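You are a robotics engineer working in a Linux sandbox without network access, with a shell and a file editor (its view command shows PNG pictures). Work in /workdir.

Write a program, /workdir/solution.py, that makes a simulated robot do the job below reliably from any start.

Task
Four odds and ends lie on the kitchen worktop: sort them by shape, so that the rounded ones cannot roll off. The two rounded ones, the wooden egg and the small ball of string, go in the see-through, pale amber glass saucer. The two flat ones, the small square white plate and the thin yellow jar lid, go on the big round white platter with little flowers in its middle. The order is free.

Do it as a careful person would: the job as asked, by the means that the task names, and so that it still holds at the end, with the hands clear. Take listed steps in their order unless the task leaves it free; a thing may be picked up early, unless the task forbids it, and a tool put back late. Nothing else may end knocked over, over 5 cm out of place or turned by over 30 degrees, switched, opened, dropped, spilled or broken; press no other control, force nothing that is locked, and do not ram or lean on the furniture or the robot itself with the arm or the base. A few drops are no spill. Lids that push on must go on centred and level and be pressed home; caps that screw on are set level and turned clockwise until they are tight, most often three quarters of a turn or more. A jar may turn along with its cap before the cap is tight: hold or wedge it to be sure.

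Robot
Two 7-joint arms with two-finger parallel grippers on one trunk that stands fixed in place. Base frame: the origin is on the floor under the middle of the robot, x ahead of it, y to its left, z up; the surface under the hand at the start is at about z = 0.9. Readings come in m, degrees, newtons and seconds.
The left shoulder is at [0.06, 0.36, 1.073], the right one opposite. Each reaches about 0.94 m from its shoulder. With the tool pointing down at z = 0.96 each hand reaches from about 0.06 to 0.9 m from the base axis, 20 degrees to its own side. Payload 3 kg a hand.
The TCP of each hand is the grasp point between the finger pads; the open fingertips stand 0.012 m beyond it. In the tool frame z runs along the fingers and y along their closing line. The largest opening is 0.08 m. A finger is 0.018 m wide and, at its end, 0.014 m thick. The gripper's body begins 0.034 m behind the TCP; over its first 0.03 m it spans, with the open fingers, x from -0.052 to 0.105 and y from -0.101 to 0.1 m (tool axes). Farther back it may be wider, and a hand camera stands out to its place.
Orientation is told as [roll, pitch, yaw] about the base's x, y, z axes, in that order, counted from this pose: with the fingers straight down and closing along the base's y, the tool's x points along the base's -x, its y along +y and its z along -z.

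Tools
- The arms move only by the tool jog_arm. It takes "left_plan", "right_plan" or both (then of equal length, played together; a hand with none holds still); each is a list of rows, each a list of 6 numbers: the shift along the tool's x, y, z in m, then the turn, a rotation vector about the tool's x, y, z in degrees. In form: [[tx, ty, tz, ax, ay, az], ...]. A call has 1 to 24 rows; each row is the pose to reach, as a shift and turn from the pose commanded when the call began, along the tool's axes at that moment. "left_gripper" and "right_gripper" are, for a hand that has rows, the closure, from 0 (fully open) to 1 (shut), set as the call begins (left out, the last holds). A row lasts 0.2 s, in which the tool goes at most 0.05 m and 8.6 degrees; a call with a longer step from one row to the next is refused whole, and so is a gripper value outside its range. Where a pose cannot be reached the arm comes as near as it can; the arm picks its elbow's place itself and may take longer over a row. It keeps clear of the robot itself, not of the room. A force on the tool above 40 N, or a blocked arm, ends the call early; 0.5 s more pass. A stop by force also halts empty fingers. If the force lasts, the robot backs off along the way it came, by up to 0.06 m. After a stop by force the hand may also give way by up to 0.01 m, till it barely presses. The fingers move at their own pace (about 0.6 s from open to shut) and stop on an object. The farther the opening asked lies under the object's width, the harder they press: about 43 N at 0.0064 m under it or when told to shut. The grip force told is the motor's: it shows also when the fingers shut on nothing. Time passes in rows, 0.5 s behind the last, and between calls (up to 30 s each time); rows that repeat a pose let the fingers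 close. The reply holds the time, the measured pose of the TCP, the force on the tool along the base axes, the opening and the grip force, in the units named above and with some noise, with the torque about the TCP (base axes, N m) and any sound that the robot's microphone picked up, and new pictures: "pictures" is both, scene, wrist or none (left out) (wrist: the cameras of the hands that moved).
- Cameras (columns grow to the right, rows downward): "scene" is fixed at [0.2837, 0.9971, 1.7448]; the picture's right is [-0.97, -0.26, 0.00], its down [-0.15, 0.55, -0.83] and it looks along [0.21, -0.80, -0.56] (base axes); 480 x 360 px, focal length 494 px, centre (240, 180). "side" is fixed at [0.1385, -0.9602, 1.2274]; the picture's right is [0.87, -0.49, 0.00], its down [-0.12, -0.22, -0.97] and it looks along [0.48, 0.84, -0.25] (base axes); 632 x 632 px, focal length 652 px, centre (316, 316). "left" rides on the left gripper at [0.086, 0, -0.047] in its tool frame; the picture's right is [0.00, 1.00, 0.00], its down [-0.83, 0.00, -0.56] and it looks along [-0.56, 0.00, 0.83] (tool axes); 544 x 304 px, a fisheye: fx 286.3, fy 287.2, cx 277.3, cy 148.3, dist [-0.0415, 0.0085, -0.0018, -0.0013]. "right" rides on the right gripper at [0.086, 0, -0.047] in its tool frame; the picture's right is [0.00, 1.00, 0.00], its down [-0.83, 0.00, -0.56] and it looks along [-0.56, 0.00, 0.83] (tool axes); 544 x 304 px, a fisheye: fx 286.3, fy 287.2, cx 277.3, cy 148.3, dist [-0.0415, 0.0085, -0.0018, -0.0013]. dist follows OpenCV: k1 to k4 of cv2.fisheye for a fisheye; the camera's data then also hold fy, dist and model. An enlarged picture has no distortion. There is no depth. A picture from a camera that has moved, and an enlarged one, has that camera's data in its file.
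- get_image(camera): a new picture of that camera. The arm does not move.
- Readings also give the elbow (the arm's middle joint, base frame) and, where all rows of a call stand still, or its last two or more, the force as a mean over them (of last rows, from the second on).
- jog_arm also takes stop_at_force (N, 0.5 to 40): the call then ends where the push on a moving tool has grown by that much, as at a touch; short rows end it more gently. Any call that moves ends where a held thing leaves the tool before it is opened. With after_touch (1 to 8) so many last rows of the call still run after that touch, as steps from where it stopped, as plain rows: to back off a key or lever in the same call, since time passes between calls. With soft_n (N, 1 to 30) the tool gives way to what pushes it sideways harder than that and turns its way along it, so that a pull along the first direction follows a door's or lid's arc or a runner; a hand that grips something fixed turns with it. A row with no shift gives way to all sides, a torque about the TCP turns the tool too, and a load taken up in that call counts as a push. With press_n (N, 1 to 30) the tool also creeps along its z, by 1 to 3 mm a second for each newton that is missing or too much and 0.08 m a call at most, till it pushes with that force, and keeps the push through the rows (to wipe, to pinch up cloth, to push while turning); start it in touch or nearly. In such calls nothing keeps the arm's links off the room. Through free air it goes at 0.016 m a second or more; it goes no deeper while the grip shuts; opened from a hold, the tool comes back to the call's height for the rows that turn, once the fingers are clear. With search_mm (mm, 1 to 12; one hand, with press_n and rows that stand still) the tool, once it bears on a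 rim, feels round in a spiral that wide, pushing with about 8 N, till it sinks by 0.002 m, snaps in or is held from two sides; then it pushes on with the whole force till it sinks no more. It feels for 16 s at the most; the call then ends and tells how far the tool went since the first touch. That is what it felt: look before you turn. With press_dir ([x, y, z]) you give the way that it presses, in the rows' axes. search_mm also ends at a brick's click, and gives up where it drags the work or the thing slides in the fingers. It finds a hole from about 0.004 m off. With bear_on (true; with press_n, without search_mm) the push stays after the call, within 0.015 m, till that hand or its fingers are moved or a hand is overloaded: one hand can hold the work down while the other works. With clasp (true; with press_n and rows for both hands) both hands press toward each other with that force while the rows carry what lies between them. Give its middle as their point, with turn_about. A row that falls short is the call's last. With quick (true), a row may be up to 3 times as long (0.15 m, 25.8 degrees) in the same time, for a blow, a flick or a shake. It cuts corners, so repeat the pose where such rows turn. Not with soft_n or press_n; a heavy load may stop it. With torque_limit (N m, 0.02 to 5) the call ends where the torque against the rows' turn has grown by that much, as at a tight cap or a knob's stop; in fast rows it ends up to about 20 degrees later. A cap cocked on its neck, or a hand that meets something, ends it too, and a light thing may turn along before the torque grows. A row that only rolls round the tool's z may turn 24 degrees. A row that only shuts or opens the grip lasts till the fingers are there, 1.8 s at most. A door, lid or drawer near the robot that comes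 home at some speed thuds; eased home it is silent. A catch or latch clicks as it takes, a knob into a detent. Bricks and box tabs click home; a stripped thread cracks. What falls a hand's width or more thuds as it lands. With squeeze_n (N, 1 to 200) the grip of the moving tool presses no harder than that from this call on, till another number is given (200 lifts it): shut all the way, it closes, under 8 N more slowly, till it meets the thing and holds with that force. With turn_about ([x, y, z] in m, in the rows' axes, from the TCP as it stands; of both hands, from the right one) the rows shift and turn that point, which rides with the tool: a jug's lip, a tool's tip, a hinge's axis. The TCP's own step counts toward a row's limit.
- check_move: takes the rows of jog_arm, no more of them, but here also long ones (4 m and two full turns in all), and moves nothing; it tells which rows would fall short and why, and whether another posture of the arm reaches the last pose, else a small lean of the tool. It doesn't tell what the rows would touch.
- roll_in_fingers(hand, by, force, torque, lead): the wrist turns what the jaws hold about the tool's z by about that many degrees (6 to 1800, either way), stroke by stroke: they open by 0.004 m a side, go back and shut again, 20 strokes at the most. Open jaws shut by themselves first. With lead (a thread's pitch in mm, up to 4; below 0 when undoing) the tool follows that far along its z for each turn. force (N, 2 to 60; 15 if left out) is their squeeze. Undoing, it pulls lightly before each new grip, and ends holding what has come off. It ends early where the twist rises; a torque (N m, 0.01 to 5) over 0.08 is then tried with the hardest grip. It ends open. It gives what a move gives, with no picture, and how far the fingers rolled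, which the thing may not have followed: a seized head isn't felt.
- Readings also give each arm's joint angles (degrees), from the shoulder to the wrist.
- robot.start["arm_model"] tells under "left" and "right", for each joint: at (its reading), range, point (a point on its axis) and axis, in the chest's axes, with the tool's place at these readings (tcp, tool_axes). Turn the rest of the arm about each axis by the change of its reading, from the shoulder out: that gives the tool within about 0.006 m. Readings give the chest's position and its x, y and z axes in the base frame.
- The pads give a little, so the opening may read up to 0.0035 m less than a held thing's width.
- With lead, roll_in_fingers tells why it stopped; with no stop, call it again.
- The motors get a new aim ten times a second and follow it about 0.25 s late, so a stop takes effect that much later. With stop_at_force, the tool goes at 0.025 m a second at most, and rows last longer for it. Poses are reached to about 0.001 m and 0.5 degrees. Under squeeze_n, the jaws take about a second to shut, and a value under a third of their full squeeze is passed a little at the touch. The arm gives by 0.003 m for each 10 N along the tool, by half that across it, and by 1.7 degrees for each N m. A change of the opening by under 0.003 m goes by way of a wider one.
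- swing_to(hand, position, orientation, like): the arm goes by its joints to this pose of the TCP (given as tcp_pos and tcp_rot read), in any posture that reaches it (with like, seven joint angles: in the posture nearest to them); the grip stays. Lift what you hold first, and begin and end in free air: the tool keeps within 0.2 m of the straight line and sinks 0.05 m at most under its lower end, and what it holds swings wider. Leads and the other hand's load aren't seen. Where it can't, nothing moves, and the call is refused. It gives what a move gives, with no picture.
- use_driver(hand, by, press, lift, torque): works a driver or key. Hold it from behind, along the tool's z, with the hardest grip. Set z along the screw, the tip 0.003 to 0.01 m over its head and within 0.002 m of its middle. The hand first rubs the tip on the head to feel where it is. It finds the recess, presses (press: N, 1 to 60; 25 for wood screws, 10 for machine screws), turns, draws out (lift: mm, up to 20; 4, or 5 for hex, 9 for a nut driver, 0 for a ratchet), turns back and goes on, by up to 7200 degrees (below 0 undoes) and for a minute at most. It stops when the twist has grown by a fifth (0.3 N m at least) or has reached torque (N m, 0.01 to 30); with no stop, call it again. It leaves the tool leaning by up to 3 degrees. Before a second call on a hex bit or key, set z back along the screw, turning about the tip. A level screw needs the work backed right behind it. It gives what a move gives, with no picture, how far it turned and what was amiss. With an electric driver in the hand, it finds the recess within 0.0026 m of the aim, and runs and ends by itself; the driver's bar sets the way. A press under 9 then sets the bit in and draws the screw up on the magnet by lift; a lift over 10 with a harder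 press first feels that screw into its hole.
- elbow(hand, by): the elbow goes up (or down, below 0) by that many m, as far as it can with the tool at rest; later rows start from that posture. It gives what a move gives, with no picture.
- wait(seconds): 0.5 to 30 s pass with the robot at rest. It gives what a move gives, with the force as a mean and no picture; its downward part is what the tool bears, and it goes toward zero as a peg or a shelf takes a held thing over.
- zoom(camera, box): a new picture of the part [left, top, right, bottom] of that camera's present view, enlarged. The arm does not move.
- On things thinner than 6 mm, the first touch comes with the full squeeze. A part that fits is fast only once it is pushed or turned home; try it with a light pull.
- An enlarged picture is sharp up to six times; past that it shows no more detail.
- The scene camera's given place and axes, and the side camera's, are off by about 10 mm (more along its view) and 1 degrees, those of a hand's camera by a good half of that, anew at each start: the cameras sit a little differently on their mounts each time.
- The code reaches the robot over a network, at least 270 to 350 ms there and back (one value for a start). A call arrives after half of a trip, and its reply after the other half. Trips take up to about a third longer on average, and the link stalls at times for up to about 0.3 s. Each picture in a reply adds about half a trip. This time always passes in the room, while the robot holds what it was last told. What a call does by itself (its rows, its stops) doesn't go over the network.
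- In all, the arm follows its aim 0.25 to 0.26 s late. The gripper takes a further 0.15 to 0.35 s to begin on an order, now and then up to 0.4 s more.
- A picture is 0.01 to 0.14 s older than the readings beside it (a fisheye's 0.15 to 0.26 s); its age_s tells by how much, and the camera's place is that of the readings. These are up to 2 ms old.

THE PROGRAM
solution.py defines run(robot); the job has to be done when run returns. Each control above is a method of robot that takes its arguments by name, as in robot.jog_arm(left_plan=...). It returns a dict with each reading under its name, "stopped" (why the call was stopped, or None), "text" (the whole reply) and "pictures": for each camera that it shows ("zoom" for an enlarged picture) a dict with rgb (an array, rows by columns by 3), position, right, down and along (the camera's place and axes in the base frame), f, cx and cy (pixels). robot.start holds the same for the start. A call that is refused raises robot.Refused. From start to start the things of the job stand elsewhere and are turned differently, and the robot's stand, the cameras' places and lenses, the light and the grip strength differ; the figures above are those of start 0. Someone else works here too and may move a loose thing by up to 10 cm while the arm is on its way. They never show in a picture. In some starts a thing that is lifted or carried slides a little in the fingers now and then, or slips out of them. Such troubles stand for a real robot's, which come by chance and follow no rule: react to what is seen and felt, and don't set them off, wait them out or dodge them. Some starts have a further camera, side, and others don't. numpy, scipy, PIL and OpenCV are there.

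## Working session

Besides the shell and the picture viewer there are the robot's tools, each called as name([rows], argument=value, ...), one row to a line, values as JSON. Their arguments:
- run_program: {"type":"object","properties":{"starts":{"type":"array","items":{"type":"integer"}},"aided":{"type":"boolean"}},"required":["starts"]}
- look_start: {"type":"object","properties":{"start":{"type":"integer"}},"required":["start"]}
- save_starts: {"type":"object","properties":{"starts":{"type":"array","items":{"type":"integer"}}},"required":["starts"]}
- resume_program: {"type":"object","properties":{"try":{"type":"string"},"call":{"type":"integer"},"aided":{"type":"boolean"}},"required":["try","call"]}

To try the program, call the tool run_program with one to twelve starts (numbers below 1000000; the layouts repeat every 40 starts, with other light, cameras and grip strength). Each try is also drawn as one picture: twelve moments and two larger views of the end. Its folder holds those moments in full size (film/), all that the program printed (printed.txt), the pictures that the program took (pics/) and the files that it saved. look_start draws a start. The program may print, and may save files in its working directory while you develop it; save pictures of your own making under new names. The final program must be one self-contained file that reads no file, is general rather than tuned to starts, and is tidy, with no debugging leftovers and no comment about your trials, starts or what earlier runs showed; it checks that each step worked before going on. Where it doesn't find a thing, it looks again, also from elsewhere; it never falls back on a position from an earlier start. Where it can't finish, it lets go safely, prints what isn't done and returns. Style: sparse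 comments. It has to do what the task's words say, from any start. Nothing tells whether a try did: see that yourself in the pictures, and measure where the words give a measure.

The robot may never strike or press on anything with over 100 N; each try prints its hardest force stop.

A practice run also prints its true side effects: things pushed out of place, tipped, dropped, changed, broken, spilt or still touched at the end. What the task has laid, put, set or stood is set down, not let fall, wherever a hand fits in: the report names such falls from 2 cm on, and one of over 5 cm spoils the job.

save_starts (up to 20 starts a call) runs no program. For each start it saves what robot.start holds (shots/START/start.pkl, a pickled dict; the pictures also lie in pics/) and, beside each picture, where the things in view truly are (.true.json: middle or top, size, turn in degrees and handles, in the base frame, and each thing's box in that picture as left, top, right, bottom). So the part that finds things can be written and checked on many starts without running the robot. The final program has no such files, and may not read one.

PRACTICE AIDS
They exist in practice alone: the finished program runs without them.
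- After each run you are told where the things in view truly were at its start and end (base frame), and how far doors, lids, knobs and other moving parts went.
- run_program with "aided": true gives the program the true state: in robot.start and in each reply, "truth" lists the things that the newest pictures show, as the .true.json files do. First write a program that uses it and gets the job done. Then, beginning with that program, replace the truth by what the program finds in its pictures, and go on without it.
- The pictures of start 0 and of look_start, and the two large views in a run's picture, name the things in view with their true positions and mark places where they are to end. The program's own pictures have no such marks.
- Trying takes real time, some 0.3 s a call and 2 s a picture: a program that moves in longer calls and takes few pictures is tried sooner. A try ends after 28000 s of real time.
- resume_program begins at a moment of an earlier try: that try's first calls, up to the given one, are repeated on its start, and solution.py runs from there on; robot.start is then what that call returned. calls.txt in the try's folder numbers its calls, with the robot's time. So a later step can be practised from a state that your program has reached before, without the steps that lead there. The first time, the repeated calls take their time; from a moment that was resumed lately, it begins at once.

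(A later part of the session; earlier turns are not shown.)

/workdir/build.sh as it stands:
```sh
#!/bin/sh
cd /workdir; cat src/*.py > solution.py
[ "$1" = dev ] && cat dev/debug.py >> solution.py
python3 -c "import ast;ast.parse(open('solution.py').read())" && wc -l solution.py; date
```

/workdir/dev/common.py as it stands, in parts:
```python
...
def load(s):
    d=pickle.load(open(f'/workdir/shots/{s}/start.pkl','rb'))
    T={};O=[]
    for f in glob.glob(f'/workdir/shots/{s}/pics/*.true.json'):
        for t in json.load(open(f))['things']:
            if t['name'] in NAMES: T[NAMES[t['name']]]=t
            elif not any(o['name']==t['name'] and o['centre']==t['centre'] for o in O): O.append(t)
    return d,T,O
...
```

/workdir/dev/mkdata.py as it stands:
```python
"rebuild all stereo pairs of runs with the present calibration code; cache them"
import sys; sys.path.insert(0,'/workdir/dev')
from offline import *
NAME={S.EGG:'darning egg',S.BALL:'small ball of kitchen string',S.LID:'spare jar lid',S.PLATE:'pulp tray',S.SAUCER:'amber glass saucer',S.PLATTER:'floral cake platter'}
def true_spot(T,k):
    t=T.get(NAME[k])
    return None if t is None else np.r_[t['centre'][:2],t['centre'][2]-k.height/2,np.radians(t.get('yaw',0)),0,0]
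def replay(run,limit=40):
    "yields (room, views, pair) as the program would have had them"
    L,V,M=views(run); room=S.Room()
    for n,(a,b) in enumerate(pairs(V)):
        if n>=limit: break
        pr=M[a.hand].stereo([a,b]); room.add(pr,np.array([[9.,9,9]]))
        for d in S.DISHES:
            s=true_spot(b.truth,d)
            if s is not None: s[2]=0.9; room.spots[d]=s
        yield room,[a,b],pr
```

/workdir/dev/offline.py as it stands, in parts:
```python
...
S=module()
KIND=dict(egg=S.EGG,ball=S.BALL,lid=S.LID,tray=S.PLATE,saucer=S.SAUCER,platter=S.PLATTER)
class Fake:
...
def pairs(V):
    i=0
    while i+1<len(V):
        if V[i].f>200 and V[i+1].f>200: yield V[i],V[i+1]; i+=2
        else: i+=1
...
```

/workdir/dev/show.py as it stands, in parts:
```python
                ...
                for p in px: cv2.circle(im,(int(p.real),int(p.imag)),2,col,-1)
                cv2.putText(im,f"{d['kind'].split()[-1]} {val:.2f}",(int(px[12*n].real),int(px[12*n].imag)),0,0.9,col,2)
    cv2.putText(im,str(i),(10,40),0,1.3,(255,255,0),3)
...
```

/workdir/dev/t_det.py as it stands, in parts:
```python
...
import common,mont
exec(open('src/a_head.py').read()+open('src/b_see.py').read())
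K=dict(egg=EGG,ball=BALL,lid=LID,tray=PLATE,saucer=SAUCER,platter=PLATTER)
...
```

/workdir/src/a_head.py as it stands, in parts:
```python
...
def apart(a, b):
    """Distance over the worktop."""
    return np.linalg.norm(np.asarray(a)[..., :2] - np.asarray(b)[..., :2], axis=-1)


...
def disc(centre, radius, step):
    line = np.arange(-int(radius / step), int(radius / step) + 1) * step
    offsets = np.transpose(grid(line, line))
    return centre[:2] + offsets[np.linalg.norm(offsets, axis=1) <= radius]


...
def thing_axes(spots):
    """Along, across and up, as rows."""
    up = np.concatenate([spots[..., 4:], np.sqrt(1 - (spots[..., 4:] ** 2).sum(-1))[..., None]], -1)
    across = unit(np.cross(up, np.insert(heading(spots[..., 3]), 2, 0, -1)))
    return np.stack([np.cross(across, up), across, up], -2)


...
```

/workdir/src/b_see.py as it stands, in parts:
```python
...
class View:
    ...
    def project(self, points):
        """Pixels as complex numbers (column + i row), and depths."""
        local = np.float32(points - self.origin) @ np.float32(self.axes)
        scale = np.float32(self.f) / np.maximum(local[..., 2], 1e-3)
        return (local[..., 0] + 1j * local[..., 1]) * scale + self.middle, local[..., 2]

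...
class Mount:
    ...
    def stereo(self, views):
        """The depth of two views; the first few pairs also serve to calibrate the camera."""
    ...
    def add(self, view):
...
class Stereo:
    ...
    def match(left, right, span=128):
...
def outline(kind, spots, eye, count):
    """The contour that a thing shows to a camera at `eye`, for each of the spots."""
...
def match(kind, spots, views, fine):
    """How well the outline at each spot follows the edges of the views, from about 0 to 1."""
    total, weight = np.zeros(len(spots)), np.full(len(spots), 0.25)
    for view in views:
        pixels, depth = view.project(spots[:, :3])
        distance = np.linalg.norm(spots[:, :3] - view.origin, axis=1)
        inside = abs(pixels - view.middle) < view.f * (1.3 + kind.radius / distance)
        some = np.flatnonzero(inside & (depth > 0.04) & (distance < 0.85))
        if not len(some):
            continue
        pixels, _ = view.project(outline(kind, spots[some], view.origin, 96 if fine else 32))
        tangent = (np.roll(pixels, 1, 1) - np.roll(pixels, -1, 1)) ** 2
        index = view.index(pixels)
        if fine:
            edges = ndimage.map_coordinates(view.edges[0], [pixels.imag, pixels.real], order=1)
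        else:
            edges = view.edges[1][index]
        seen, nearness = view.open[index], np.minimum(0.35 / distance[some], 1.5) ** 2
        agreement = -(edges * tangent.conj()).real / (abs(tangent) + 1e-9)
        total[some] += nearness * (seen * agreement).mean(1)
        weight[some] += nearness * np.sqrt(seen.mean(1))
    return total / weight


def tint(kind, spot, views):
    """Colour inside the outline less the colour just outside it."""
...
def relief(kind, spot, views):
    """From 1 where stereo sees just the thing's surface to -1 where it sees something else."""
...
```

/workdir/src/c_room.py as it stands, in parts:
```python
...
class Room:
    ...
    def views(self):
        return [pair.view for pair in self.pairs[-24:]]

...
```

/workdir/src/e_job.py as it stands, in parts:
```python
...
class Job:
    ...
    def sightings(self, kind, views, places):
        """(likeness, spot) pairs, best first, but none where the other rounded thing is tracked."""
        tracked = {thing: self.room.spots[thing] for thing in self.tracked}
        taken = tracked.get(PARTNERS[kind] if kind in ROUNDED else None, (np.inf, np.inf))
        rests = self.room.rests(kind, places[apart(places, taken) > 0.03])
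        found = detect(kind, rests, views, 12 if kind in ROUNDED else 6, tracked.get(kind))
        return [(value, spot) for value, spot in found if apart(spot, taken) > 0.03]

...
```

```bash
cd /workdir && cat > dev/t_vis.py <<'EOF'
"python3 dev/t_vis.py out.png RUN:viewid:kind ... : replay up to that pair and draw the sightings"
import sys; sys.path.insert(0,'/workdir/dev')
from mkdata import *
ims=[]
for arg in sys.argv[2:]:
    run,vid,kn=arg.split(':'); vid=int(vid); k=KIND[kn]
    d,T,O=load(int(run.split('start')[1])%40); J=S.Job(Fake(d))
    L,V,M=views(run); P=list(pairs(V))
    for n,(a,b) in enumerate(P):
        if n<7 or a.id==vid:
            pr=M[a.hand].stereo([a,b]); J.room.add(pr,np.array([[9.,9,9]]))
        if a.id==vid: break
    for dd in S.DISHES:
        ts=true_spot(b.truth,dd)
        if ts is not None: ts[2]=0.9; J.room.spots[dd]=ts
    ts=true_spot(b.truth,k)
    f=J.sightings(k,[a,b],S.disc(ts,0.13,0.003))
    v=pr.view; im=cv2.resize(v.rgb[...,::-1],None,fx=2,fy=2,interpolation=cv2.INTER_CUBIC)
    for n,(val,s) in enumerate(f[:2]):
        px,_=v.project(S.outline(k,s[None],v.origin,48)[0]); px=px*2+.5+.5j
        col=(0,255,0) if n==0 else (0,0,255)
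        for p in px: cv2.circle(im,(int(p.real),int(p.imag)),2,col,-1)
        cv2.putText(im,f"{val:.2f}",(int(px[12*n].real),int(px[12*n].imag)),0,0.9,col,2)
        print(arg,round(val,2),np.round(s,3),'match',S.match(k,s[None],[a,b],True).round(2),'tint',S.tint(k,s,[a,b]).round(2),'relief',round(S.relief(k,s,[a,b]),2),'err',round(S.apart(s,ts)*1000))
    ims.append(cv2.resize(im,(520,520),interpolation=cv2.INTER_AREA))
n=min(3,len(ims))
while len(ims)%n: ims.append(ims[0]*0)
cv2.imwrite(sys.argv[1],np.vstack([np.hstack(ims[i:i+n]) for i in range(0,len(ims),n)]))
EOF
grep -v "^   #" runs/009_start11/trace.txt | grep -n "plate" | sed 's/ tint \[[^]]*\]//' | cut -c1-140 | head -30
python3 dev/t_vis.py view/a.png 009_start1:24:tray 009_start24:22:egg 009_start24:14:egg 009_start10:12:platter 009_start24:18:tray 009_start24:24:tray
```

```text
3:  detect plate v[0, 2, 4, 6, 8, 10] 0.49 [0.634, -0.268] | 0.47 [0.462, -0.707] err [-16.0, -8.0] 11.0s
9:  detect plate v[0, 2, 4, 6, 8, 10] 0.49 [0.634, -0.268] | 0.47 [0.462, -0.707] err [-16.0, -8.0] 11.6s
14:  detect plate v[0, 2, 4, 6, 8, 10] 0.49 [0.634, -0.268] | 0.47 [0.462, -0.707] err [-16.0, -8.0] 9.4s
39:transfer @129 t254.3 square plate level 0.8989 l[-1.9, -2.2, -0.1] r[-5.2, -2.8, 9.7]
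40:  detect plate v[50, 51] 0.78 [0.649, -0.261] | 0.63 [0.533, -0.169] err [-1.0, -1.0] 2.1s
41:pick @137 t270.9 right square plate [0.649, -0.308, 0.918] [0.0, 0.0, 0.0] gap 0.026 clear 0.017
42:  detect plate* v[52] 0.99 [0.649, -0.261] | 0.43 [0.631, -0.162] err [-1.0, -1.0] 0.8s
45:transfer @146 t287.2 square plate level 0.8990 l[-1.9, -2.2, -0.1] r[-5.5, -2.2, 9.1]
46:  detect plate v[53, 54] 0.44 [0.7, -0.357] | 0.34 [0.597, -0.33] err [4.0, -14.0] 2.2s
47:  detect plate v[55, 56] 0.53 [0.697, -0.344] | 0.46 [0.584, -0.373] err [1.0, -1.0] 2.4s
48:  detect plate v[57, 58] 0.64 [0.533, -0.169] | 0.59 [0.532, -0.352] err [-163.0, 174.0] 2.3s
49:  detect plate v[59, 60] 0.61 [0.392, -0.178] | 0.53 [0.46, -0.267] err [-304.0, 165.0] 2.3s
50:  detect plate v[61, 62] 0.65 [0.333, -0.076] | 0.37 [0.331, -0.217] err [-363.0, 267.0] 2.2s
51:  detect plate v[63, 64] 0.60 [0.312, -0.206] | 0.55 [0.175, -0.034] err [-384.0, 137.0] 2.3s
52:  detect plate v[65, 66] 0.44 [0.172, -0.242] | 0.32 [0.274, -0.218] err [-524.0, 101.0] 2.4s
53:  detect plate v[67, 68] 0.57 [0.54, -0.589] | 0.54 [0.482, -0.588] err [-156.0, -246.0] 2.3s
54:  detect plate v[69, 70] 0.49 [0.451, -0.712] | 0.49 [0.467, -0.506] err [-245.0, -369.0] 2.4s
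55:  detect plate v[71, 72] 0.66 [0.692, -0.344] | 0.36 [0.879, -0.321] err [-4.0, -1.0] 2.8s
56:  detect plate v[73, 74] 0.62 [0.699, -0.349] | 0.44 [0.537, -0.376] err [3.0, -6.0] 2.9s
57:pick @205 t412.4 right square plate [0.699, -0.396, 0.938] [-1.0, 0.0, 0.0] gap 0.026 clear 0.013
58:  detect plate* v[75] 0.83 [0.696, -0.353] | 0.25 [0.705, -0.434] err [0.0, -10.0] 0.9s
63:  detect plate* v[77, 78] 1.05 [0.766, -0.446] | 0.63 [0.696, -0.683] err [-1.0, -0.0] 5.2s
79:  detect plate* v[88, 89] 1.05 [0.766, -0.446] | 0.66 [0.717, -0.684] err [-1.0, -0.0] 4.0s
109:  detect plate* v[114, 115] 1.05 [0.767, -0.446] | 0.75 [0.719, -0.691] err [-0.0, -0.0] 4.5s
009_start1:24:tray 0.77 [0.784 0.162 0.905 1.309 0.    0.   ] match [0.77] tint [ 0.07 -0.04 -0.04] relief -0.05 err 1
009_start1:24:tray 0.61 [ 0.829  0.035  0.918 -0.045  0.111 -0.366] match [0.61] tint [ 0.43  0.03 -0.04] relief -0.91 err 133
009_start24:22:egg 0.77 [0.578 0.324 0.9   1.658 0.    0.   ] match [0.78] tint [-0.03  0.11  0.06] relief -0.03 err 0
009_start24:22:egg 0.66 [0.627 0.405 0.9   0.349 0.    0.   ] match [0.63] tint [-0.5   0.06  0.14] relief 0.4 err 95
009_start24:14:egg 0.76 [0.577 0.325 0.9   1.704 0.    0.   ] match [0.77] tint [-0.02  0.12  0.05] relief -0.1 err 2
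009_start24:14:egg 0.54 [ 0.627  0.404  0.9   -0.117  0.     0.   ] match [0.57] tint [0.02 0.1  0.02] relief 0.06 err 94
009_start10:12:platter 0.77 [ 0.701 -0.429  0.9    0.     0.     0.   ] match [0.77] tint [ 0.37  0.   -0.11] relief 0.0 err 2
009_start24:18:tray 0.77 [0.764 0.191 0.905 0.042 0.    0.   ] match [0.77] tint [-0.05 -0.02 -0.01] relief 0.38 err 1
009_start24:18:tray 0.51 [ 0.819  0.073  0.916  0.199  0.115 -0.319] match [0.51] tint [ 0.19 -0.09  0.03] relief -0.87 err 130
009_start24:24:tray 0.52 [ 0.749  0.065  0.915  0.296 -0.026 -0.311] match [0.52] tint [ 0.44  0.02 -0.02] relief -0.27 err 127
009_start24:24:tray 0.5 [0.76  0.195 0.906 0.087 0.    0.   ] match [0.5] tint [ 0.03 -0.01 -0.01] relief 0.19 err 6
```

View /workdir/view/a.png

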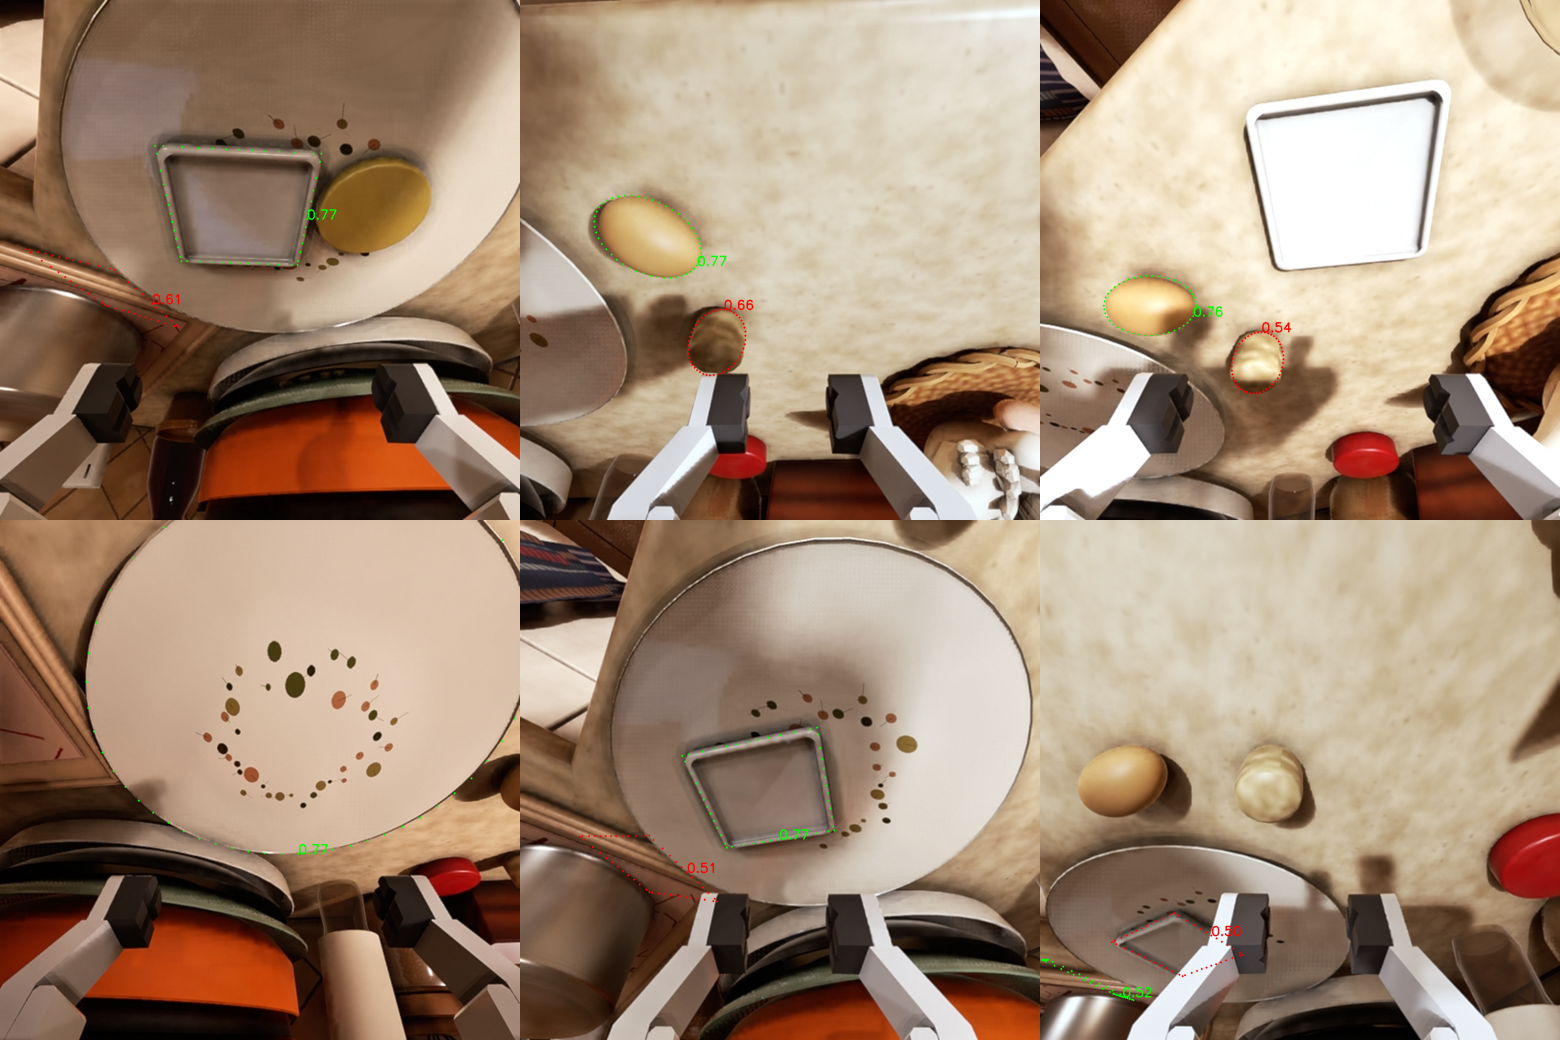

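```bash
cd /workdir && python3 - <<'EOF'
p='src/b_see.py'; s=open(p).read()
old=s[s.index("    total, weight = np.zeros(len(spots)), np.full(len(spots), 0.25)"):s.index("        agreement = -(edges")]
new='''    total, weight = np.zeros(len(spots)), np.full(len(spots), 0.25)
    up = thing_axes(spots)[:, 2]
    for view in views:
        pixels, depth = view.project(spots[:, :3])
        sight = view.origin - spots[:, :3]
        distance = np.linalg.norm(sight, axis=1)
        face_on = np.clip(3 * (sight * up).sum(1) / distance - 0.5, 0, 1)
        inside = abs(pixels - view.middle) < view.f * (1.3 + kind.radius / distance)
        some = np.flatnonzero(inside & (depth > 0.04) & (distance < 0.85))
        if not len(some):
            continue
        pixels, _ = view.project(outline(kind, spots[some], view.origin, 96 if fine else 32))
        tangent = (np.roll(pixels, 1, 1) - np.roll(pixels, -1, 1)) ** 2
        index = view.index(pixels)
        if fine:
            edges = ndimage.map_coordinates(view.edges[0], [pixels.imag, pixels.real], order=1)
        else:
            edges = view.edges[1][index]
        seen, nearness = view.open[index], (face_on * np.minimum(0.35 / distance, 1.5) ** 2)[some]
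'''
s=s.replace(old,new); open(p,'w').write(s)
EOF
python3 dev/t_vis.py view/a.png 009_start1:24:tray 009_start11:53:tray 009_start11:55:tray 009_start11:71:tray 009_start11:73:tray 009_start11:57:tray
```

```text
009_start1:24:tray 0.77 [0.784 0.162 0.905 1.309 0.    0.   ] match [0.77] tint [ 0.07 -0.04 -0.04] relief -0.08 err 1
009_start1:24:tray 0.43 [ 0.818  0.035  0.917  0.171  0.041 -0.36 ] match [0.47] tint [ 0.25  0.06 -0.05] relief -0.79 err 130
009_start11:53:tray 0.69 [ 0.696 -0.348  0.921  1.557 -0.195  0.373] match [0.69] tint [ 0.15 -0.02 -0.06] relief 0.22 err 5
009_start11:53:tray 0.29 [ 0.791 -0.331  0.921  1.389  0.103  0.412] match [0.29] tint [-0.05  0.03  0.02] relief -0.45 err 95
009_start11:55:tray 0.37 [ 0.7   -0.348  0.918  1.556  0.075 -0.248] match [0.37] tint [ 0.14 -0.01 -0.05] relief 0.0 err 6
009_start11:55:tray 0.28 [ 0.587 -0.37   0.899  1.065  0.     0.   ] match [0.28] tint [0. 0. 0.] relief 0.0 err 112
009_start11:71:tray 0.57 [ 0.697 -0.349  0.922 -0.018 -0.155  0.397] match [0.57] tint [ 0.15 -0.03 -0.07] relief 0.04 err 6
009_start11:71:tray 0.26 [ 0.785 -0.389  0.912  1.188 -0.051 -0.133] match [0.26] tint [ 0.04 -0.   -0.02] relief 0.0 err 100
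009_start11:73:tray 0.7 [ 0.696 -0.346  0.921 -0.018 -0.16   0.386] match [0.7] tint [ 0.16 -0.05 -0.08] relief 0.0 err 3
009_start11:73:tray 0.31 [ 0.705 -0.25   0.9    0.01   0.     0.   ] match [0.31] tint [0.01 0.01 0.  ] relief -0.69 err 94
009_start11:57:tray 0.69 [ 0.696 -0.346  0.921 -0.062 -0.178  0.381] match [0.69] tint [ 0.12 -0.05 -0.06] relief -0.02 err 3
009_start11:57:tray 0.25 [ 0.798 -0.338  0.922  0.914  0.13   0.407] match [0.25] tint [ 0.04  0.01 -0.01] relief -0.45 err 102
```

View /workdir/view/a.png

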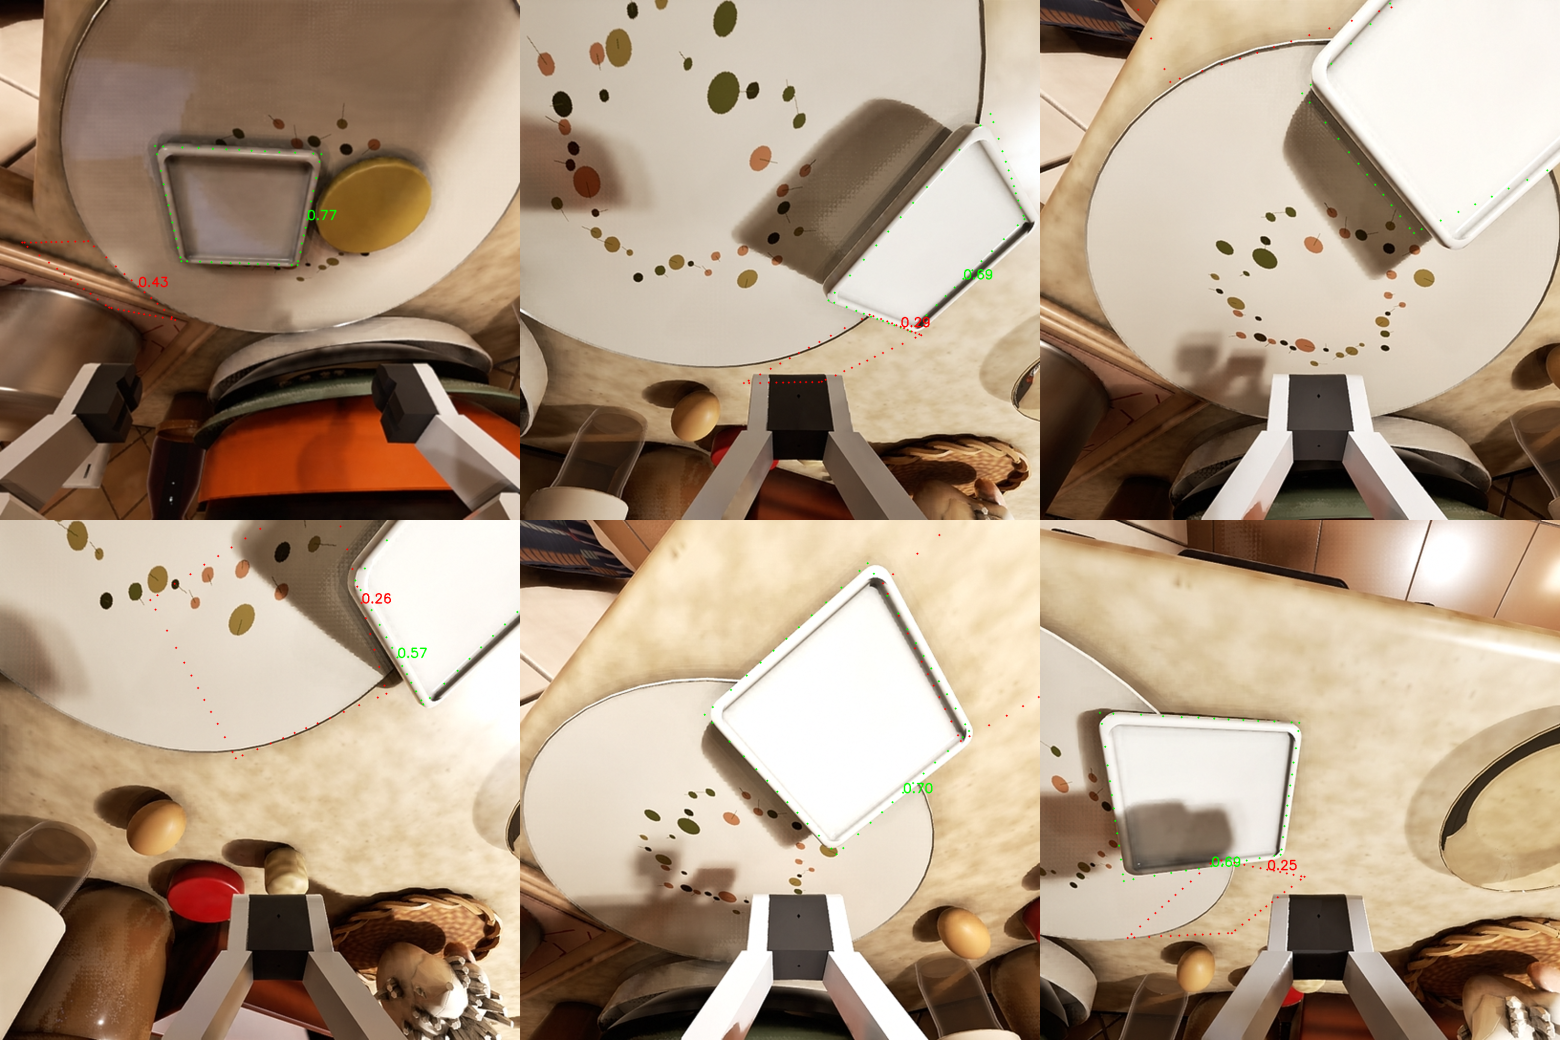

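```bash
cd /workdir && ./build.sh dev
```

```text
1429 solution.py
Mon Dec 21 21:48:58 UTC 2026
```

run_program(starts=[37,11], aided=true)

```text
start 37: the program ran to its end; ended at 448 s after 216 calls; force stops 0; side effects: none; picture: runs/010_start37/film.png
truly, at the start (base frame, m): darning egg middle [0.561, 0.437, 0.92], turned 72.0 degrees; amber glass saucer middle [0.323, 0.566, 0.911], turned 157.0 degrees; small ball of kitchen string middle [0.508, 0.489, 0.921], turned 147.0 degrees; pulp tray middle [0.537, 0.311, 0.905], turned -135.0 degrees; floral cake platter middle [0.764, 0.23, 0.911], turned -135.0 degrees; spare jar lid middle [0.193, 0.718, 0.905], turned -144.0 degrees; murex shell middle [0.56, 0.653, 0.963], turned -73.0 degrees; wicker table mat middle [0.555, 0.675, 0.904], turned -135.0 degrees
truly, at the end (base frame, m): darning egg middle [0.303, 0.584, 0.925], turned 69.0 degrees; amber glass saucer middle [0.323, 0.566, 0.911], turned 157.0 degrees; small ball of kitchen string middle [0.356, 0.552, 0.926], turned 95.0 degrees; pulp tray middle [0.769, 0.19, 0.911], turned -90.0 degrees; floral cake platter middle [0.764, 0.23, 0.911], turned -135.0 degrees; spare jar lid middle [0.741, 0.283, 0.911], turned 85.0 degrees; murex shell middle [0.56, 0.653, 0.963], turned -73.0 degrees; washing machine programme dial middle [0.315, 0.448, 0.772], turned to -0.0 degrees (shut 0.0, open 210.0); dishwasher load dial middle [0.451, 0.311, 0.768], turned to 0.0 degrees (shut 0.0, open 90.0); dishwasher start button middle [0.416, 0.354, 0.755], slid to -0.0 (shut 0.0, open 0.004); watering can middle [0.405, -0.696, 0.905], turned -171.0 degrees; right tilt-out flap middle [0.214, -0.51, 0.787], turned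 to -0.0 degrees (shut 0.0, open 40.0); washing machine temperature dial middle [0.248, 0.515, 0.774], turned to -0.0 degrees (shut 0.0, open 210.0); wicker table mat middle [0.555, 0.675, 0.904], turned -135.0 degrees
truly, parts that move: right tilt-out flap turns from 0 (shut) to 40 (open) degrees: -0 at the start, -0 to -0 on the way, -0 at the end; dishwasher load dial turns from 0 (shut) to 90 (open) degrees: 0 at the start, 0 to 0 on the way, 0 at the end; dishwasher start button slides from 0 (shut) to 4 (open) mm: -0 at the start, -0 to -0 on the way, -0 at the end; washing machine programme dial turns from 0 (shut) to 210 (open) degrees: -0 at the start, -0 to -0 on the way, -0 at the end; washing machine temperature dial turns from 0 (shut) to 210 (open) degrees: -0 at the start, -0 to -0 on the way, -0 at the end; left tilt-out flap turns from 0 (shut) to 40 (open) degrees: -0 at the start, -0 to -0 on the way, -0 at the end; tap spout turns from 0 (shut) to 90 (open) degrees: 0 at the start, 0 to 0 on the way, 0 at the end; tap lever turns from 0 (shut) to 28 (open) degrees: -0 at the start, -0 to -0 on the way, -0 at the end
Setback: the left arm did not get through: stopped in row 6 (left hand): the held thing left the tool; the commanded pose is now the measured one.
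Done: the square plate lies in its place, the platter.
Done: the yellow lid lies in its place, the platter.
Done: the wooden egg lies in its place, the glass saucer.
Done: the ball of string lies in its place, the glass saucer.

start 11: the program ran to its end; ended at 365 s after 171 calls; force stops 0; side effects: none; picture: runs/010_start11/film.png
truly, at the start (base frame, m): darning egg middle [0.948, -0.366, 0.92], turned 86.0 degrees; amber glass saucer middle [0.683, -0.113, 0.911], turned 180.0 degrees; small ball of kitchen string middle [0.917, -0.246, 0.921], turned 59.0 degrees; pulp tray middle [0.65, -0.26, 0.905], turned -180.0 degrees; floral cake platter middle [0.753, -0.478, 0.911], turned -180.0 degrees; spare jar lid middle [0.659, 0.164, 0.905], turned 140.0 degrees; upturned steel saucepan middle [0.57, -0.713, 0.962], turned 156.0 degrees; dishwasher programme dial middle [0.589, -0.479, 0.782], turned to 0.0 degrees (shut 0.0, open 210.0); murex shell middle [0.908, -0.034, 0.963], turned -118.0 degrees; left tilt-out flap middle [0.316, -0.613, 0.787], turned to -0.0 degrees (shut 0.0, open 40.0); honey dipper middle [0.919, -0.605, 1.087], turned -140.0 degrees
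truly, at the end (base frame, m): darning egg middle [0.675, -0.094, 0.925], turned 11.0 degrees; amber glass saucer middle [0.683, -0.113, 0.911], turned -180.0 degrees; small ball of kitchen string middle [0.719, -0.127, 0.926], turned 43.0 degrees; pulp tray middle [0.753, -0.44, 0.911], turned -180.0 degrees; floral cake platter middle [0.753, -0.478, 0.911], turned -180.0 degrees; spare jar lid middle [0.731, -0.532, 0.911], turned 166.0 degrees; cheese cube middle [0.71, 0.39, 0.919], turned 162.0 degrees; cheese saucer middle [0.69, 0.52, 0.907], turned -90.0 degrees; left tilt-out flap middle [0.316, -0.613, 0.787], turned to -0.0 degrees (shut 0.0, open 40.0)
truly, parts that move: dishwasher programme dial turns from 0 (shut) to 210 (open) degrees: 0 at the start, 0 to 0 on the way, 0 at the end; left tilt-out flap turns from 0 (shut) to 40 (open) degrees: -0 at the start, -0 to -0 on the way, -0 at the end; washing machine spin dial turns from 0 (shut) to 90 (open) degrees: -0 at the start, -0 to -0 on the way, -0 at the end; washing machine temperature dial turns from 0 (shut) to 210 (open) degrees: -0 at the start, -0 to -0 on the way, -0 at the end; cheese grater crank turns from 0 (shut) to 360 (open) degrees: -0.1 at the start, -0.1 to -0.1 on the way, -0.1 at the end; washing machine start button slides from 0 (shut) to 4 (open) mm: -0 at the start, -0 to -0 on the way, -0 at the end; dishwasher load dial turns from 0 (shut) to 90 (open) degrees: 0 at the start, 0 to 0 on the way, 0 at the end; dishwasher start button slides from 0 (shut) to 4 (open) mm: -0 at the start, -0 to -0 on the way, -0 at the end
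Setback: the yellow lid is not in the fingers.
Done: the square plate lies in its place, the platter.
Done: the yellow lid lies in its place, the platter.
Done: the wooden egg lies in its place, the glass saucer.
Done: the ball of string lies in its place, the glass saucer.
```

```bash
cd /workdir; for s in 37 11; do echo == $s; grep -v "^   #" runs/010_start$s/trace.txt | sed 's/ tint \[[^]]*\]//' | cut -c1-135; done
```

```text
== 37
  detect platter v[0, 3, 4, 6, 8, 10] 0.59 [0.755, 0.23] | 0.29 [0.639, -0.352] err [-9.0, -0.0] 1.6s
  detect saucer v[0, 3, 4, 6, 8, 10] 0.50 [0.321, 0.563] | 0.32 [0.617, -0.437] err [-2.0, -3.0] 0.9s
  detect plate v[0, 3, 4, 6, 8, 10] 0.66 [0.534, 0.308] | 0.34 [0.975, 0.177] err [-3.0, -3.0] 8.1s
  detect lid v[0, 3, 4, 6, 8, 10] 0.09 [0.627, -0.391] | -0.03 [0.535, 0.294] err [434.0, -1109.0] 1.0s
  detect egg v[0, 3, 4, 6, 8, 10] 0.68 [0.559, 0.433] | 0.22 [0.731, -0.683] err [-2.0, -4.0] 8.8s
  detect string v[0, 3, 4, 6, 8, 10] 0.71 [0.504, 0.486] | 0.15 [0.586, -0.461] err [-4.0, -3.0] 1.9s
  detect lid v[0, 3, 4, 6, 8, 10, 12] 0.44 [0.201, 0.712] | 0.11 [0.568, 0.426] err [8.0, -6.0] 1.3s
  detect lid v[0, 3, 4, 6, 8, 10, 12, 14] 0.44 [0.2, 0.713] | -0.11 [0.618, -0.395] err [7.0, -5.0] 1.4s
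inspect @44 t92.1 platter
  detect platter v[16, 17] 0.74 [0.761, 0.23] err [-3.0, -0.0] 0.3s
transfer @51 t105.7 square plate level 0.9004 l[2.5, 0.8, 4.4] r[-2.5, -9.4, -0.6]
  detect plate v[18, 19] 0.79 [0.536, 0.311] | 0.34 [0.662, 0.298] err [-1.0, 0.0] 1.3s
pick @59 t122.0 left square plate [0.57, 0.345, 0.919] [-45.0, 0.0, 0.0] gap 0.026 clear 0.025
  detect plate* v[20] 0.91 [0.534, 0.316] err [-3.0, 5.0] 0.5s
  detect platter* v[21] 0.66 [0.769, 0.229] err [5.0, -1.0] 0.2s
  detect platter* v[22] 0.68 [0.769, 0.229] err [5.0, -1.0] 0.2s
set_down @71 t141.1 [0.769, 0.238, 0.925] [0.0, 0.0, 0.0] spot [0.769, 0.19, 0.907, 1.571, 0.0, 0.0] clear 0.024
inspect @74 t150.4 platter
  detect platter* v[23, 24] 1.06 [0.763, 0.229] err [-1.0, -1.0] 0.5s
  detect plate* v[23, 24] 0.97 [0.766, 0.19] | 0.50 [0.925, 0.294] err [-3.0, 0.0] 2.5s
transfer @79 t155.4 yellow lid level 0.9007 l[2.8, 1.1, 3.9] r[-2.5, -9.4, -0.6]
  detect lid v[0, 3, 4, 6, 8, 10, 12, 14, 16, 18, 23] 0.44 [0.2, 0.713] | 0.15 [0.582, 0.446] err [7.0, -5.0] 2.0s
  detect lid v[25, 26] 0.17 [0.626, 0.401] | 0.06 [0.533, 0.499] err [433.0, -317.0] 0.4s
  detect lid v[25, 26] 0.11 [0.526, 0.501] | 0.10 [0.76, 0.195] err [333.0, -217.0] 0.3s
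  detect lid v[27, 28] 0.00 [0.635, 0.532] | -0.00 [0.6, 0.377] err [442.0, -186.0] 0.5s
  detect lid v[27, 28] 0.20 [0.815, 0.568] | -0.01 [0.856, 0.379] err [622.0, -150.0] 0.4s
  detect lid v[29, 30] 0.06 [0.586, 0.198] | -0.00 [0.649, 0.292] err [393.0, -520.0] 0.4s
  detect lid v[29, 30] 0.14 [0.622, 0.409] | 0.06 [0.691, 0.044] err [429.0, -309.0] 0.3s
  detect lid v[31, 32] 0.04 [0.766, 0.192] | -0.05 [0.606, 0.324] err [573.0, -526.0] 0.5s
  detect lid v[31, 32] 0.09 [0.714, 0.063] | 0.06 [0.773, 0.198] err [521.0, -655.0] 0.3s
  detect lid v[33, 34] 0.17 [0.558, 0.604] | 0.08 [0.527, 0.502] err [365.0, -114.0] 0.3s
  detect lid v[33, 34] -0.04 [0.793, 0.656] | -0.12 [0.721, 0.604] err [600.0, -62.0] 0.3s
  detect lid v[35, 36] 0.87 [0.193, 0.717] | 0.24 [0.12, 0.809] err [-0.0, -1.0] 0.5s
  detect lid v[35, 36] 0.87 [0.193, 0.717] | 0.12 [0.312, 0.58] err [-0.0, -1.0] 0.2s
  detect lid v[37, 38] 0.88 [0.193, 0.717] | 0.28 [0.12, 0.817] err [-0.0, -1.0] 0.4s
pick @117 t229.5 left yellow lid [0.193, 0.717, 0.915] [70.0, 0.0, 0.0] gap 0.080 clear 0.025
  detect lid* v[39] 0.99 [0.192, 0.717] | -0.07 [0.194, 0.766] err [-1.0, -1.0] 0.1s
  detect platter* v[40] 0.81 [0.765, 0.229] err [1.0, -1.0] 0.2s
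set_down @129 t256.4 [0.741, 0.283, 0.921] [-65.0, 0.0, 0.0] spot [0.741, 0.283, 0.907, -2.356, 0.0, 0.0] clear 0.015
inspect @132 t265.0 platter
  detect platter* v[41, 42] 1.09 [0.764, 0.231] err [0.0, 1.0] 0.3s
  detect plate* v[41, 42] 0.99 [0.767, 0.19] | 0.50 [0.93, 0.295] err [-2.0, -0.0] 1.7s
  detect lid* v[41, 42] 1.04 [0.742, 0.283] | 0.10 [0.862, 0.21] err [1.0, 0.0] 0.3s
inspect @137 t271.4 glass saucer
  detect saucer v[43, 44] 0.70 [0.323, 0.566] err [-0.0, -0.0] 0.4s
transfer @142 t282.1 wooden egg level 0.9005 l[2.4, 2.3, 3.0] r[-2.5, -9.4, -0.6]
  detect egg v[45, 46] 0.78 [0.608, 0.389] | 0.19 [0.687, 0.407] err [0.0, -0.0] 2.4s
  detect egg v[45, 46] 0.79 [0.608, 0.389] | 0.42 [0.712, 0.294] err [0.0, -0.0] 2.1s
  detect egg v[47, 48] 0.75 [0.609, 0.388] | 0.43 [0.507, 0.491] err [1.0, -1.0] 1.7s
pick @155 t311.2 left wooden egg [0.609, 0.388, 0.922] [-18.0, 0.0, 0.0] gap 0.061 clear 0.025
  detect egg* v[49] 0.95 [0.608, 0.389] | 0.33 [0.655, 0.377] err [-0.0, -0.0] 0.5s
  detect saucer* v[50] 0.82 [0.322, 0.567] err [-1.0, 1.0] 0.2s
set_down @163 t328.0 [0.305, 0.584, 0.927] [-18.0, 0.0, 0.0] spot [0.305, 0.584, 0.905, 2.826, 0.0, 0.0] clear 0.006
inspect @166 t336.6 glass saucer
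  detect saucer* v[51, 52] 0.90 [0.323, 0.566] err [-0.0, -0.0] 0.4s
  detect egg* v[51, 52] 1.10 [0.303, 0.583] | 0.24 [0.353, 0.602] err [0.0, -1.0] 1.7s
transfer @171 t343.0 ball of string level 0.9002 l[2.4, 2.3, 3.0] r[-2.5, -9.4, -0.6]
  detect string v[53, 54] 0.77 [0.507, 0.488] | 0.27 [0.569, 0.596] err [-1.0, -1.0] 0.9s
pick @180 t366.2 left ball of string [0.507, 0.488, 0.923] [-82.0, 0.0, 0.0] gap 0.059 clear 0.017
  detect string* v[55] 0.87 [0.507, 0.492] | 0.28 [0.507, 0.469] err [-1.0, 3.0] 0.4s
SETBACK the left arm did not get through: stopped in row 6 (left hand): the held thing left the tool; the commanded pose is now the mea
let_go @184 t375.6 
transfer @185 t377.1 ball of string level 0.9002 l[2.4, 2.3, 3.0] r[-2.5, -9.4, -0.6]
  detect string v[56, 57] 0.75 [0.512, 0.491] | 0.16 [0.596, 0.54] err [-1.0, -2.0] 0.6s
pick @194 t397.0 left ball of string [0.512, 0.491, 0.923] [39.0, 4.0, -5.0] gap 0.059 clear 0.025
  detect string* v[58] 0.93 [0.511, 0.491] | 0.44 [0.525, 0.505] err [-2.0, -2.0] 0.4s
  detect saucer* v[59] 0.86 [0.323, 0.566] | 0.30 [0.364, 0.662] err [0.0, -0.0] 0.3s
set_down @201 t410.6 [0.355, 0.553, 0.928] [-21.0, -2.0, -6.0] spot [0.355, 0.553, 0.905, -1.047, 0.0, 0.0] clear 0.008
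inspect @204 t419.6 glass saucer
  detect saucer* v[60, 61] 0.92 [0.323, 0.566] | 0.15 [0.412, 0.528] err [-0.0, 0.0] 0.4s
  detect egg* v[60, 61] 1.10 [0.303, 0.583] | 0.26 [0.309, 0.541] err [0.0, -1.0] 1.9s
  detect string* v[60, 61] 0.87 [0.355, 0.551] | 0.15 [0.252, 0.497] err [-1.0, -1.0] 0.6s
inspect @209 t426.2 platter
  detect platter* v[62, 63] 1.13 [0.764, 0.23] err [-0.0, 0.0] 0.5s
  detect plate* v[62, 63] 0.99 [0.768, 0.189] | 0.50 [0.929, 0.296] err [-1.0, -1.0] 2.1s
  detect lid* v[62, 63] 1.04 [0.742, 0.284] | 0.11 [0.77, 0.182] err [1.0, 1.0] 0.3s
END cpu 104 views 64 calls 216 t 447.5
== 11
  detect platter v[0, 3, 4, 6, 8, 10] 0.67 [0.749, -0.478] | 0.30 [0.704, -0.184] err [-4.0, -0.0] 1.3s
  detect saucer v[0, 3, 4, 6, 8, 10] 0.69 [0.682, -0.114] | 0.28 [0.657, -0.27] err [-1.0, -1.0] 1.0s
  detect plate v[0, 3, 4, 6, 8, 10] 0.74 [0.649, -0.261] | 0.32 [0.451, -0.712] err [-1.0, -1.0] 7.7s
  detect lid v[0, 3, 4, 6, 8, 10] 0.79 [0.658, 0.164] | 0.39 [0.71, 0.391] err [-1.0, -0.0] 0.9s
  detect egg v[0, 3, 4, 6, 8, 10] 0.59 [0.946, -0.367] | 0.43 [0.702, 0.39] err [-2.0, -1.0] 8.2s
  detect string v[0, 3, 4, 6, 8, 10] 0.58 [0.911, -0.246] | 0.24 [0.466, -0.718] err [-6.0, 0.0] 1.9s
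inspect @30 t41.2 platter
  detect platter v[12, 13] 0.84 [0.752, -0.478] err [-1.0, -0.0] 0.5s
transfer @35 t71.6 square plate level 0.8997 l[-1.4, -1.3, -1.3] r[-4.8, -2.8, 10.1]
  detect plate v[14, 15] 0.80 [0.649, -0.261] | 0.36 [0.67, -0.387] err [-1.0, -1.0] 1.5s
pick @43 t87.7 right square plate [0.649, -0.309, 0.918] [0.0, 0.0, 0.0] gap 0.026 clear 0.017
  detect plate* v[16] 0.97 [0.649, -0.261] err [-1.0, -1.0] 0.4s
  detect platter* v[17] 0.70 [0.754, -0.48] err [1.0, -2.0] 0.2s
set_down @52 t103.5 [0.752, -0.488, 0.924] [0.0, 0.0, 0.0] spot [0.752, -0.44, 0.906, 0.0, 0.0, 0.0] clear 0.018
inspect @55 t112.5 platter
  detect platter* v[18, 19] 1.07 [0.752, -0.479] err [-1.0, -1.0] 0.5s
  detect plate* v[18, 19] 1.01 [0.751, -0.44] | 0.41 [0.842, -0.628] err [-2.0, -0.0] 2.4s
transfer @60 t116.9 yellow lid level 0.8996 l[-1.4, -1.3, -1.3] r[-5.5, -2.9, 10.0]
  detect lid v[20, 21] 0.87 [0.659, 0.164] | -0.02 [0.716, 0.07] err [0.0, 0.0] 0.3s
pick @69 t138.8 left yellow lid [0.659, 0.164, 0.914] [-18.0, 0.0, 0.0] gap 0.080 clear 0.025
  detect lid* v[22] 0.98 [0.66, 0.164] | -0.08 [0.651, 0.117] err [1.0, -0.0] 0.2s
set_down @77 t153.5 [0.668, 0.093, 0.914] [-18.0, 0.0, 0.0] spot [0.668, 0.093, 0.9, 0.0, 0.0, 0.0] clear 0.025
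SETBACK the yellow lid is not in the fingers
let_go @78 t156.4 
transfer @81 t162.5 yellow lid level 0.8995 l[-2.0, -1.3, -0.6] r[-5.5, -2.9, 10.0]
  detect lid v[23, 24] 0.89 [0.669, 0.091] | -0.07 [0.78, 0.04] err [1.0, 0.0] 0.5s
pick @91 t183.4 right yellow lid [0.669, 0.091, 0.914] [37.0, 0.0, 0.0] gap 0.080 clear 0.025
  detect lid* v[25] 1.00 [0.668, 0.089] | -0.12 [0.622, 0.057] err [-0.0, -2.0] 0.2s
  detect platter* v[26] 0.87 [0.754, -0.479] err [1.0, -1.0] 0.2s
set_down @102 t206.9 [0.73, -0.532, 0.92] [67.0, 0.0, 0.0] spot [0.73, -0.532, 0.906, 0.524, 0.0, 0.0] clear 0.016
inspect @105 t215.3 platter
  detect platter* v[27, 28] 1.10 [0.752, -0.48] err [-1.0, -2.0] 0.6s
  detect plate* v[27, 28] 1.01 [0.751, -0.441] | 0.40 [0.909, -0.552] err [-2.0, -1.0] 3.0s
  detect lid* v[27, 28] 1.02 [0.729, -0.534] | 0.03 [0.776, -0.654] err [-2.0, -2.0] 0.5s
inspect @110 t223.5 glass saucer
  detect saucer v[29, 30] 0.75 [0.683, -0.115] err [-0.0, -2.0] 0.3s
transfer @115 t236.6 wooden egg level 0.8996 l[-1.8, -1.8, -0.5] r[-5.9, -2.5, 9.5]
  detect egg v[31, 32] 0.80 [0.946, -0.368] | 0.33 [1.025, -0.415] err [-2.0, -2.0] 1.8s
pick @124 t262.5 right wooden egg [0.946, -0.368, 0.922] [188.0, 5.0, -36.0] gap 0.061 clear 0.008
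  detect egg* v[33] 0.98 [0.949, -0.366] | 0.41 [0.958, -0.387] err [1.0, 0.0] 0.6s
  detect saucer* v[34] 0.78 [0.684, -0.113] | 0.27 [0.68, -0.225] err [1.0, -0.0] 0.2s
set_down @133 t281.4 [0.673, -0.091, 0.927] [112.0, -33.0, -14.0] spot [0.673, -0.091, 0.905, -1.309, 0.0, 0.0] clear 0.011
inspect @136 t290.1 glass saucer
  detect saucer* v[35, 36] 0.93 [0.683, -0.114] err [-0.0, -1.0] 0.4s
  detect egg* v[35, 36] 1.08 [0.675, -0.096] | 0.34 [0.681, -0.116] err [-0.0, -2.0] 1.6s
transfer @141 t298.3 ball of string level 0.8997 l[-1.8, -1.8, -0.5] r[-6.0, -2.5, 9.1]
  detect string v[37, 38] 0.73 [0.915, -0.248] | 0.14 [0.947, -0.232] err [-2.0, -2.0] 0.6s
pick @149 t314.9 right ball of string [0.915, -0.248, 0.923] [-8.0, -3.0, -24.0] gap 0.059 clear 0.009
  detect string* v[39] 0.89 [0.919, -0.248] | 0.38 [0.928, -0.207] err [2.0, -2.0] 0.4s
  detect saucer* v[40] 0.83 [0.683, -0.115] | 0.40 [0.692, -0.22] err [0.0, -2.0] 0.2s
set_down @156 t329.9 [0.715, -0.128, 0.928] [-23.0, -9.0, -22.0] spot [0.715, -0.128, 0.905, -0.262, 0.0, 0.0] clear 0.008
inspect @159 t339.1 glass saucer
  detect saucer* v[41, 42] 0.96 [0.683, -0.114] | 0.20 [0.775, -0.121] err [-0.0, -1.0] 0.4s
  detect egg* v[41, 42] 1.09 [0.675, -0.095] | 0.24 [0.701, -0.167] err [-0.0, -1.0] 1.5s
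  detect string* v[41, 42] 0.95 [0.719, -0.128] | 0.19 [0.59, -0.15] err [-0.0, -1.0] 0.6s
inspect @164 t345.1 platter
  detect platter* v[43, 44] 1.12 [0.752, -0.479] err [-1.0, -1.0] 0.4s
  detect plate* v[43, 44] 1.01 [0.751, -0.44] | 0.34 [0.805, -0.645] err [-2.0, -0.0] 2.3s
  detect lid* v[43, 44] 1.03 [0.729, -0.534] | -0.03 [0.762, -0.434] err [-2.0, -2.0] 0.5s
END cpu 79 views 45 calls 171 t 365.1
```

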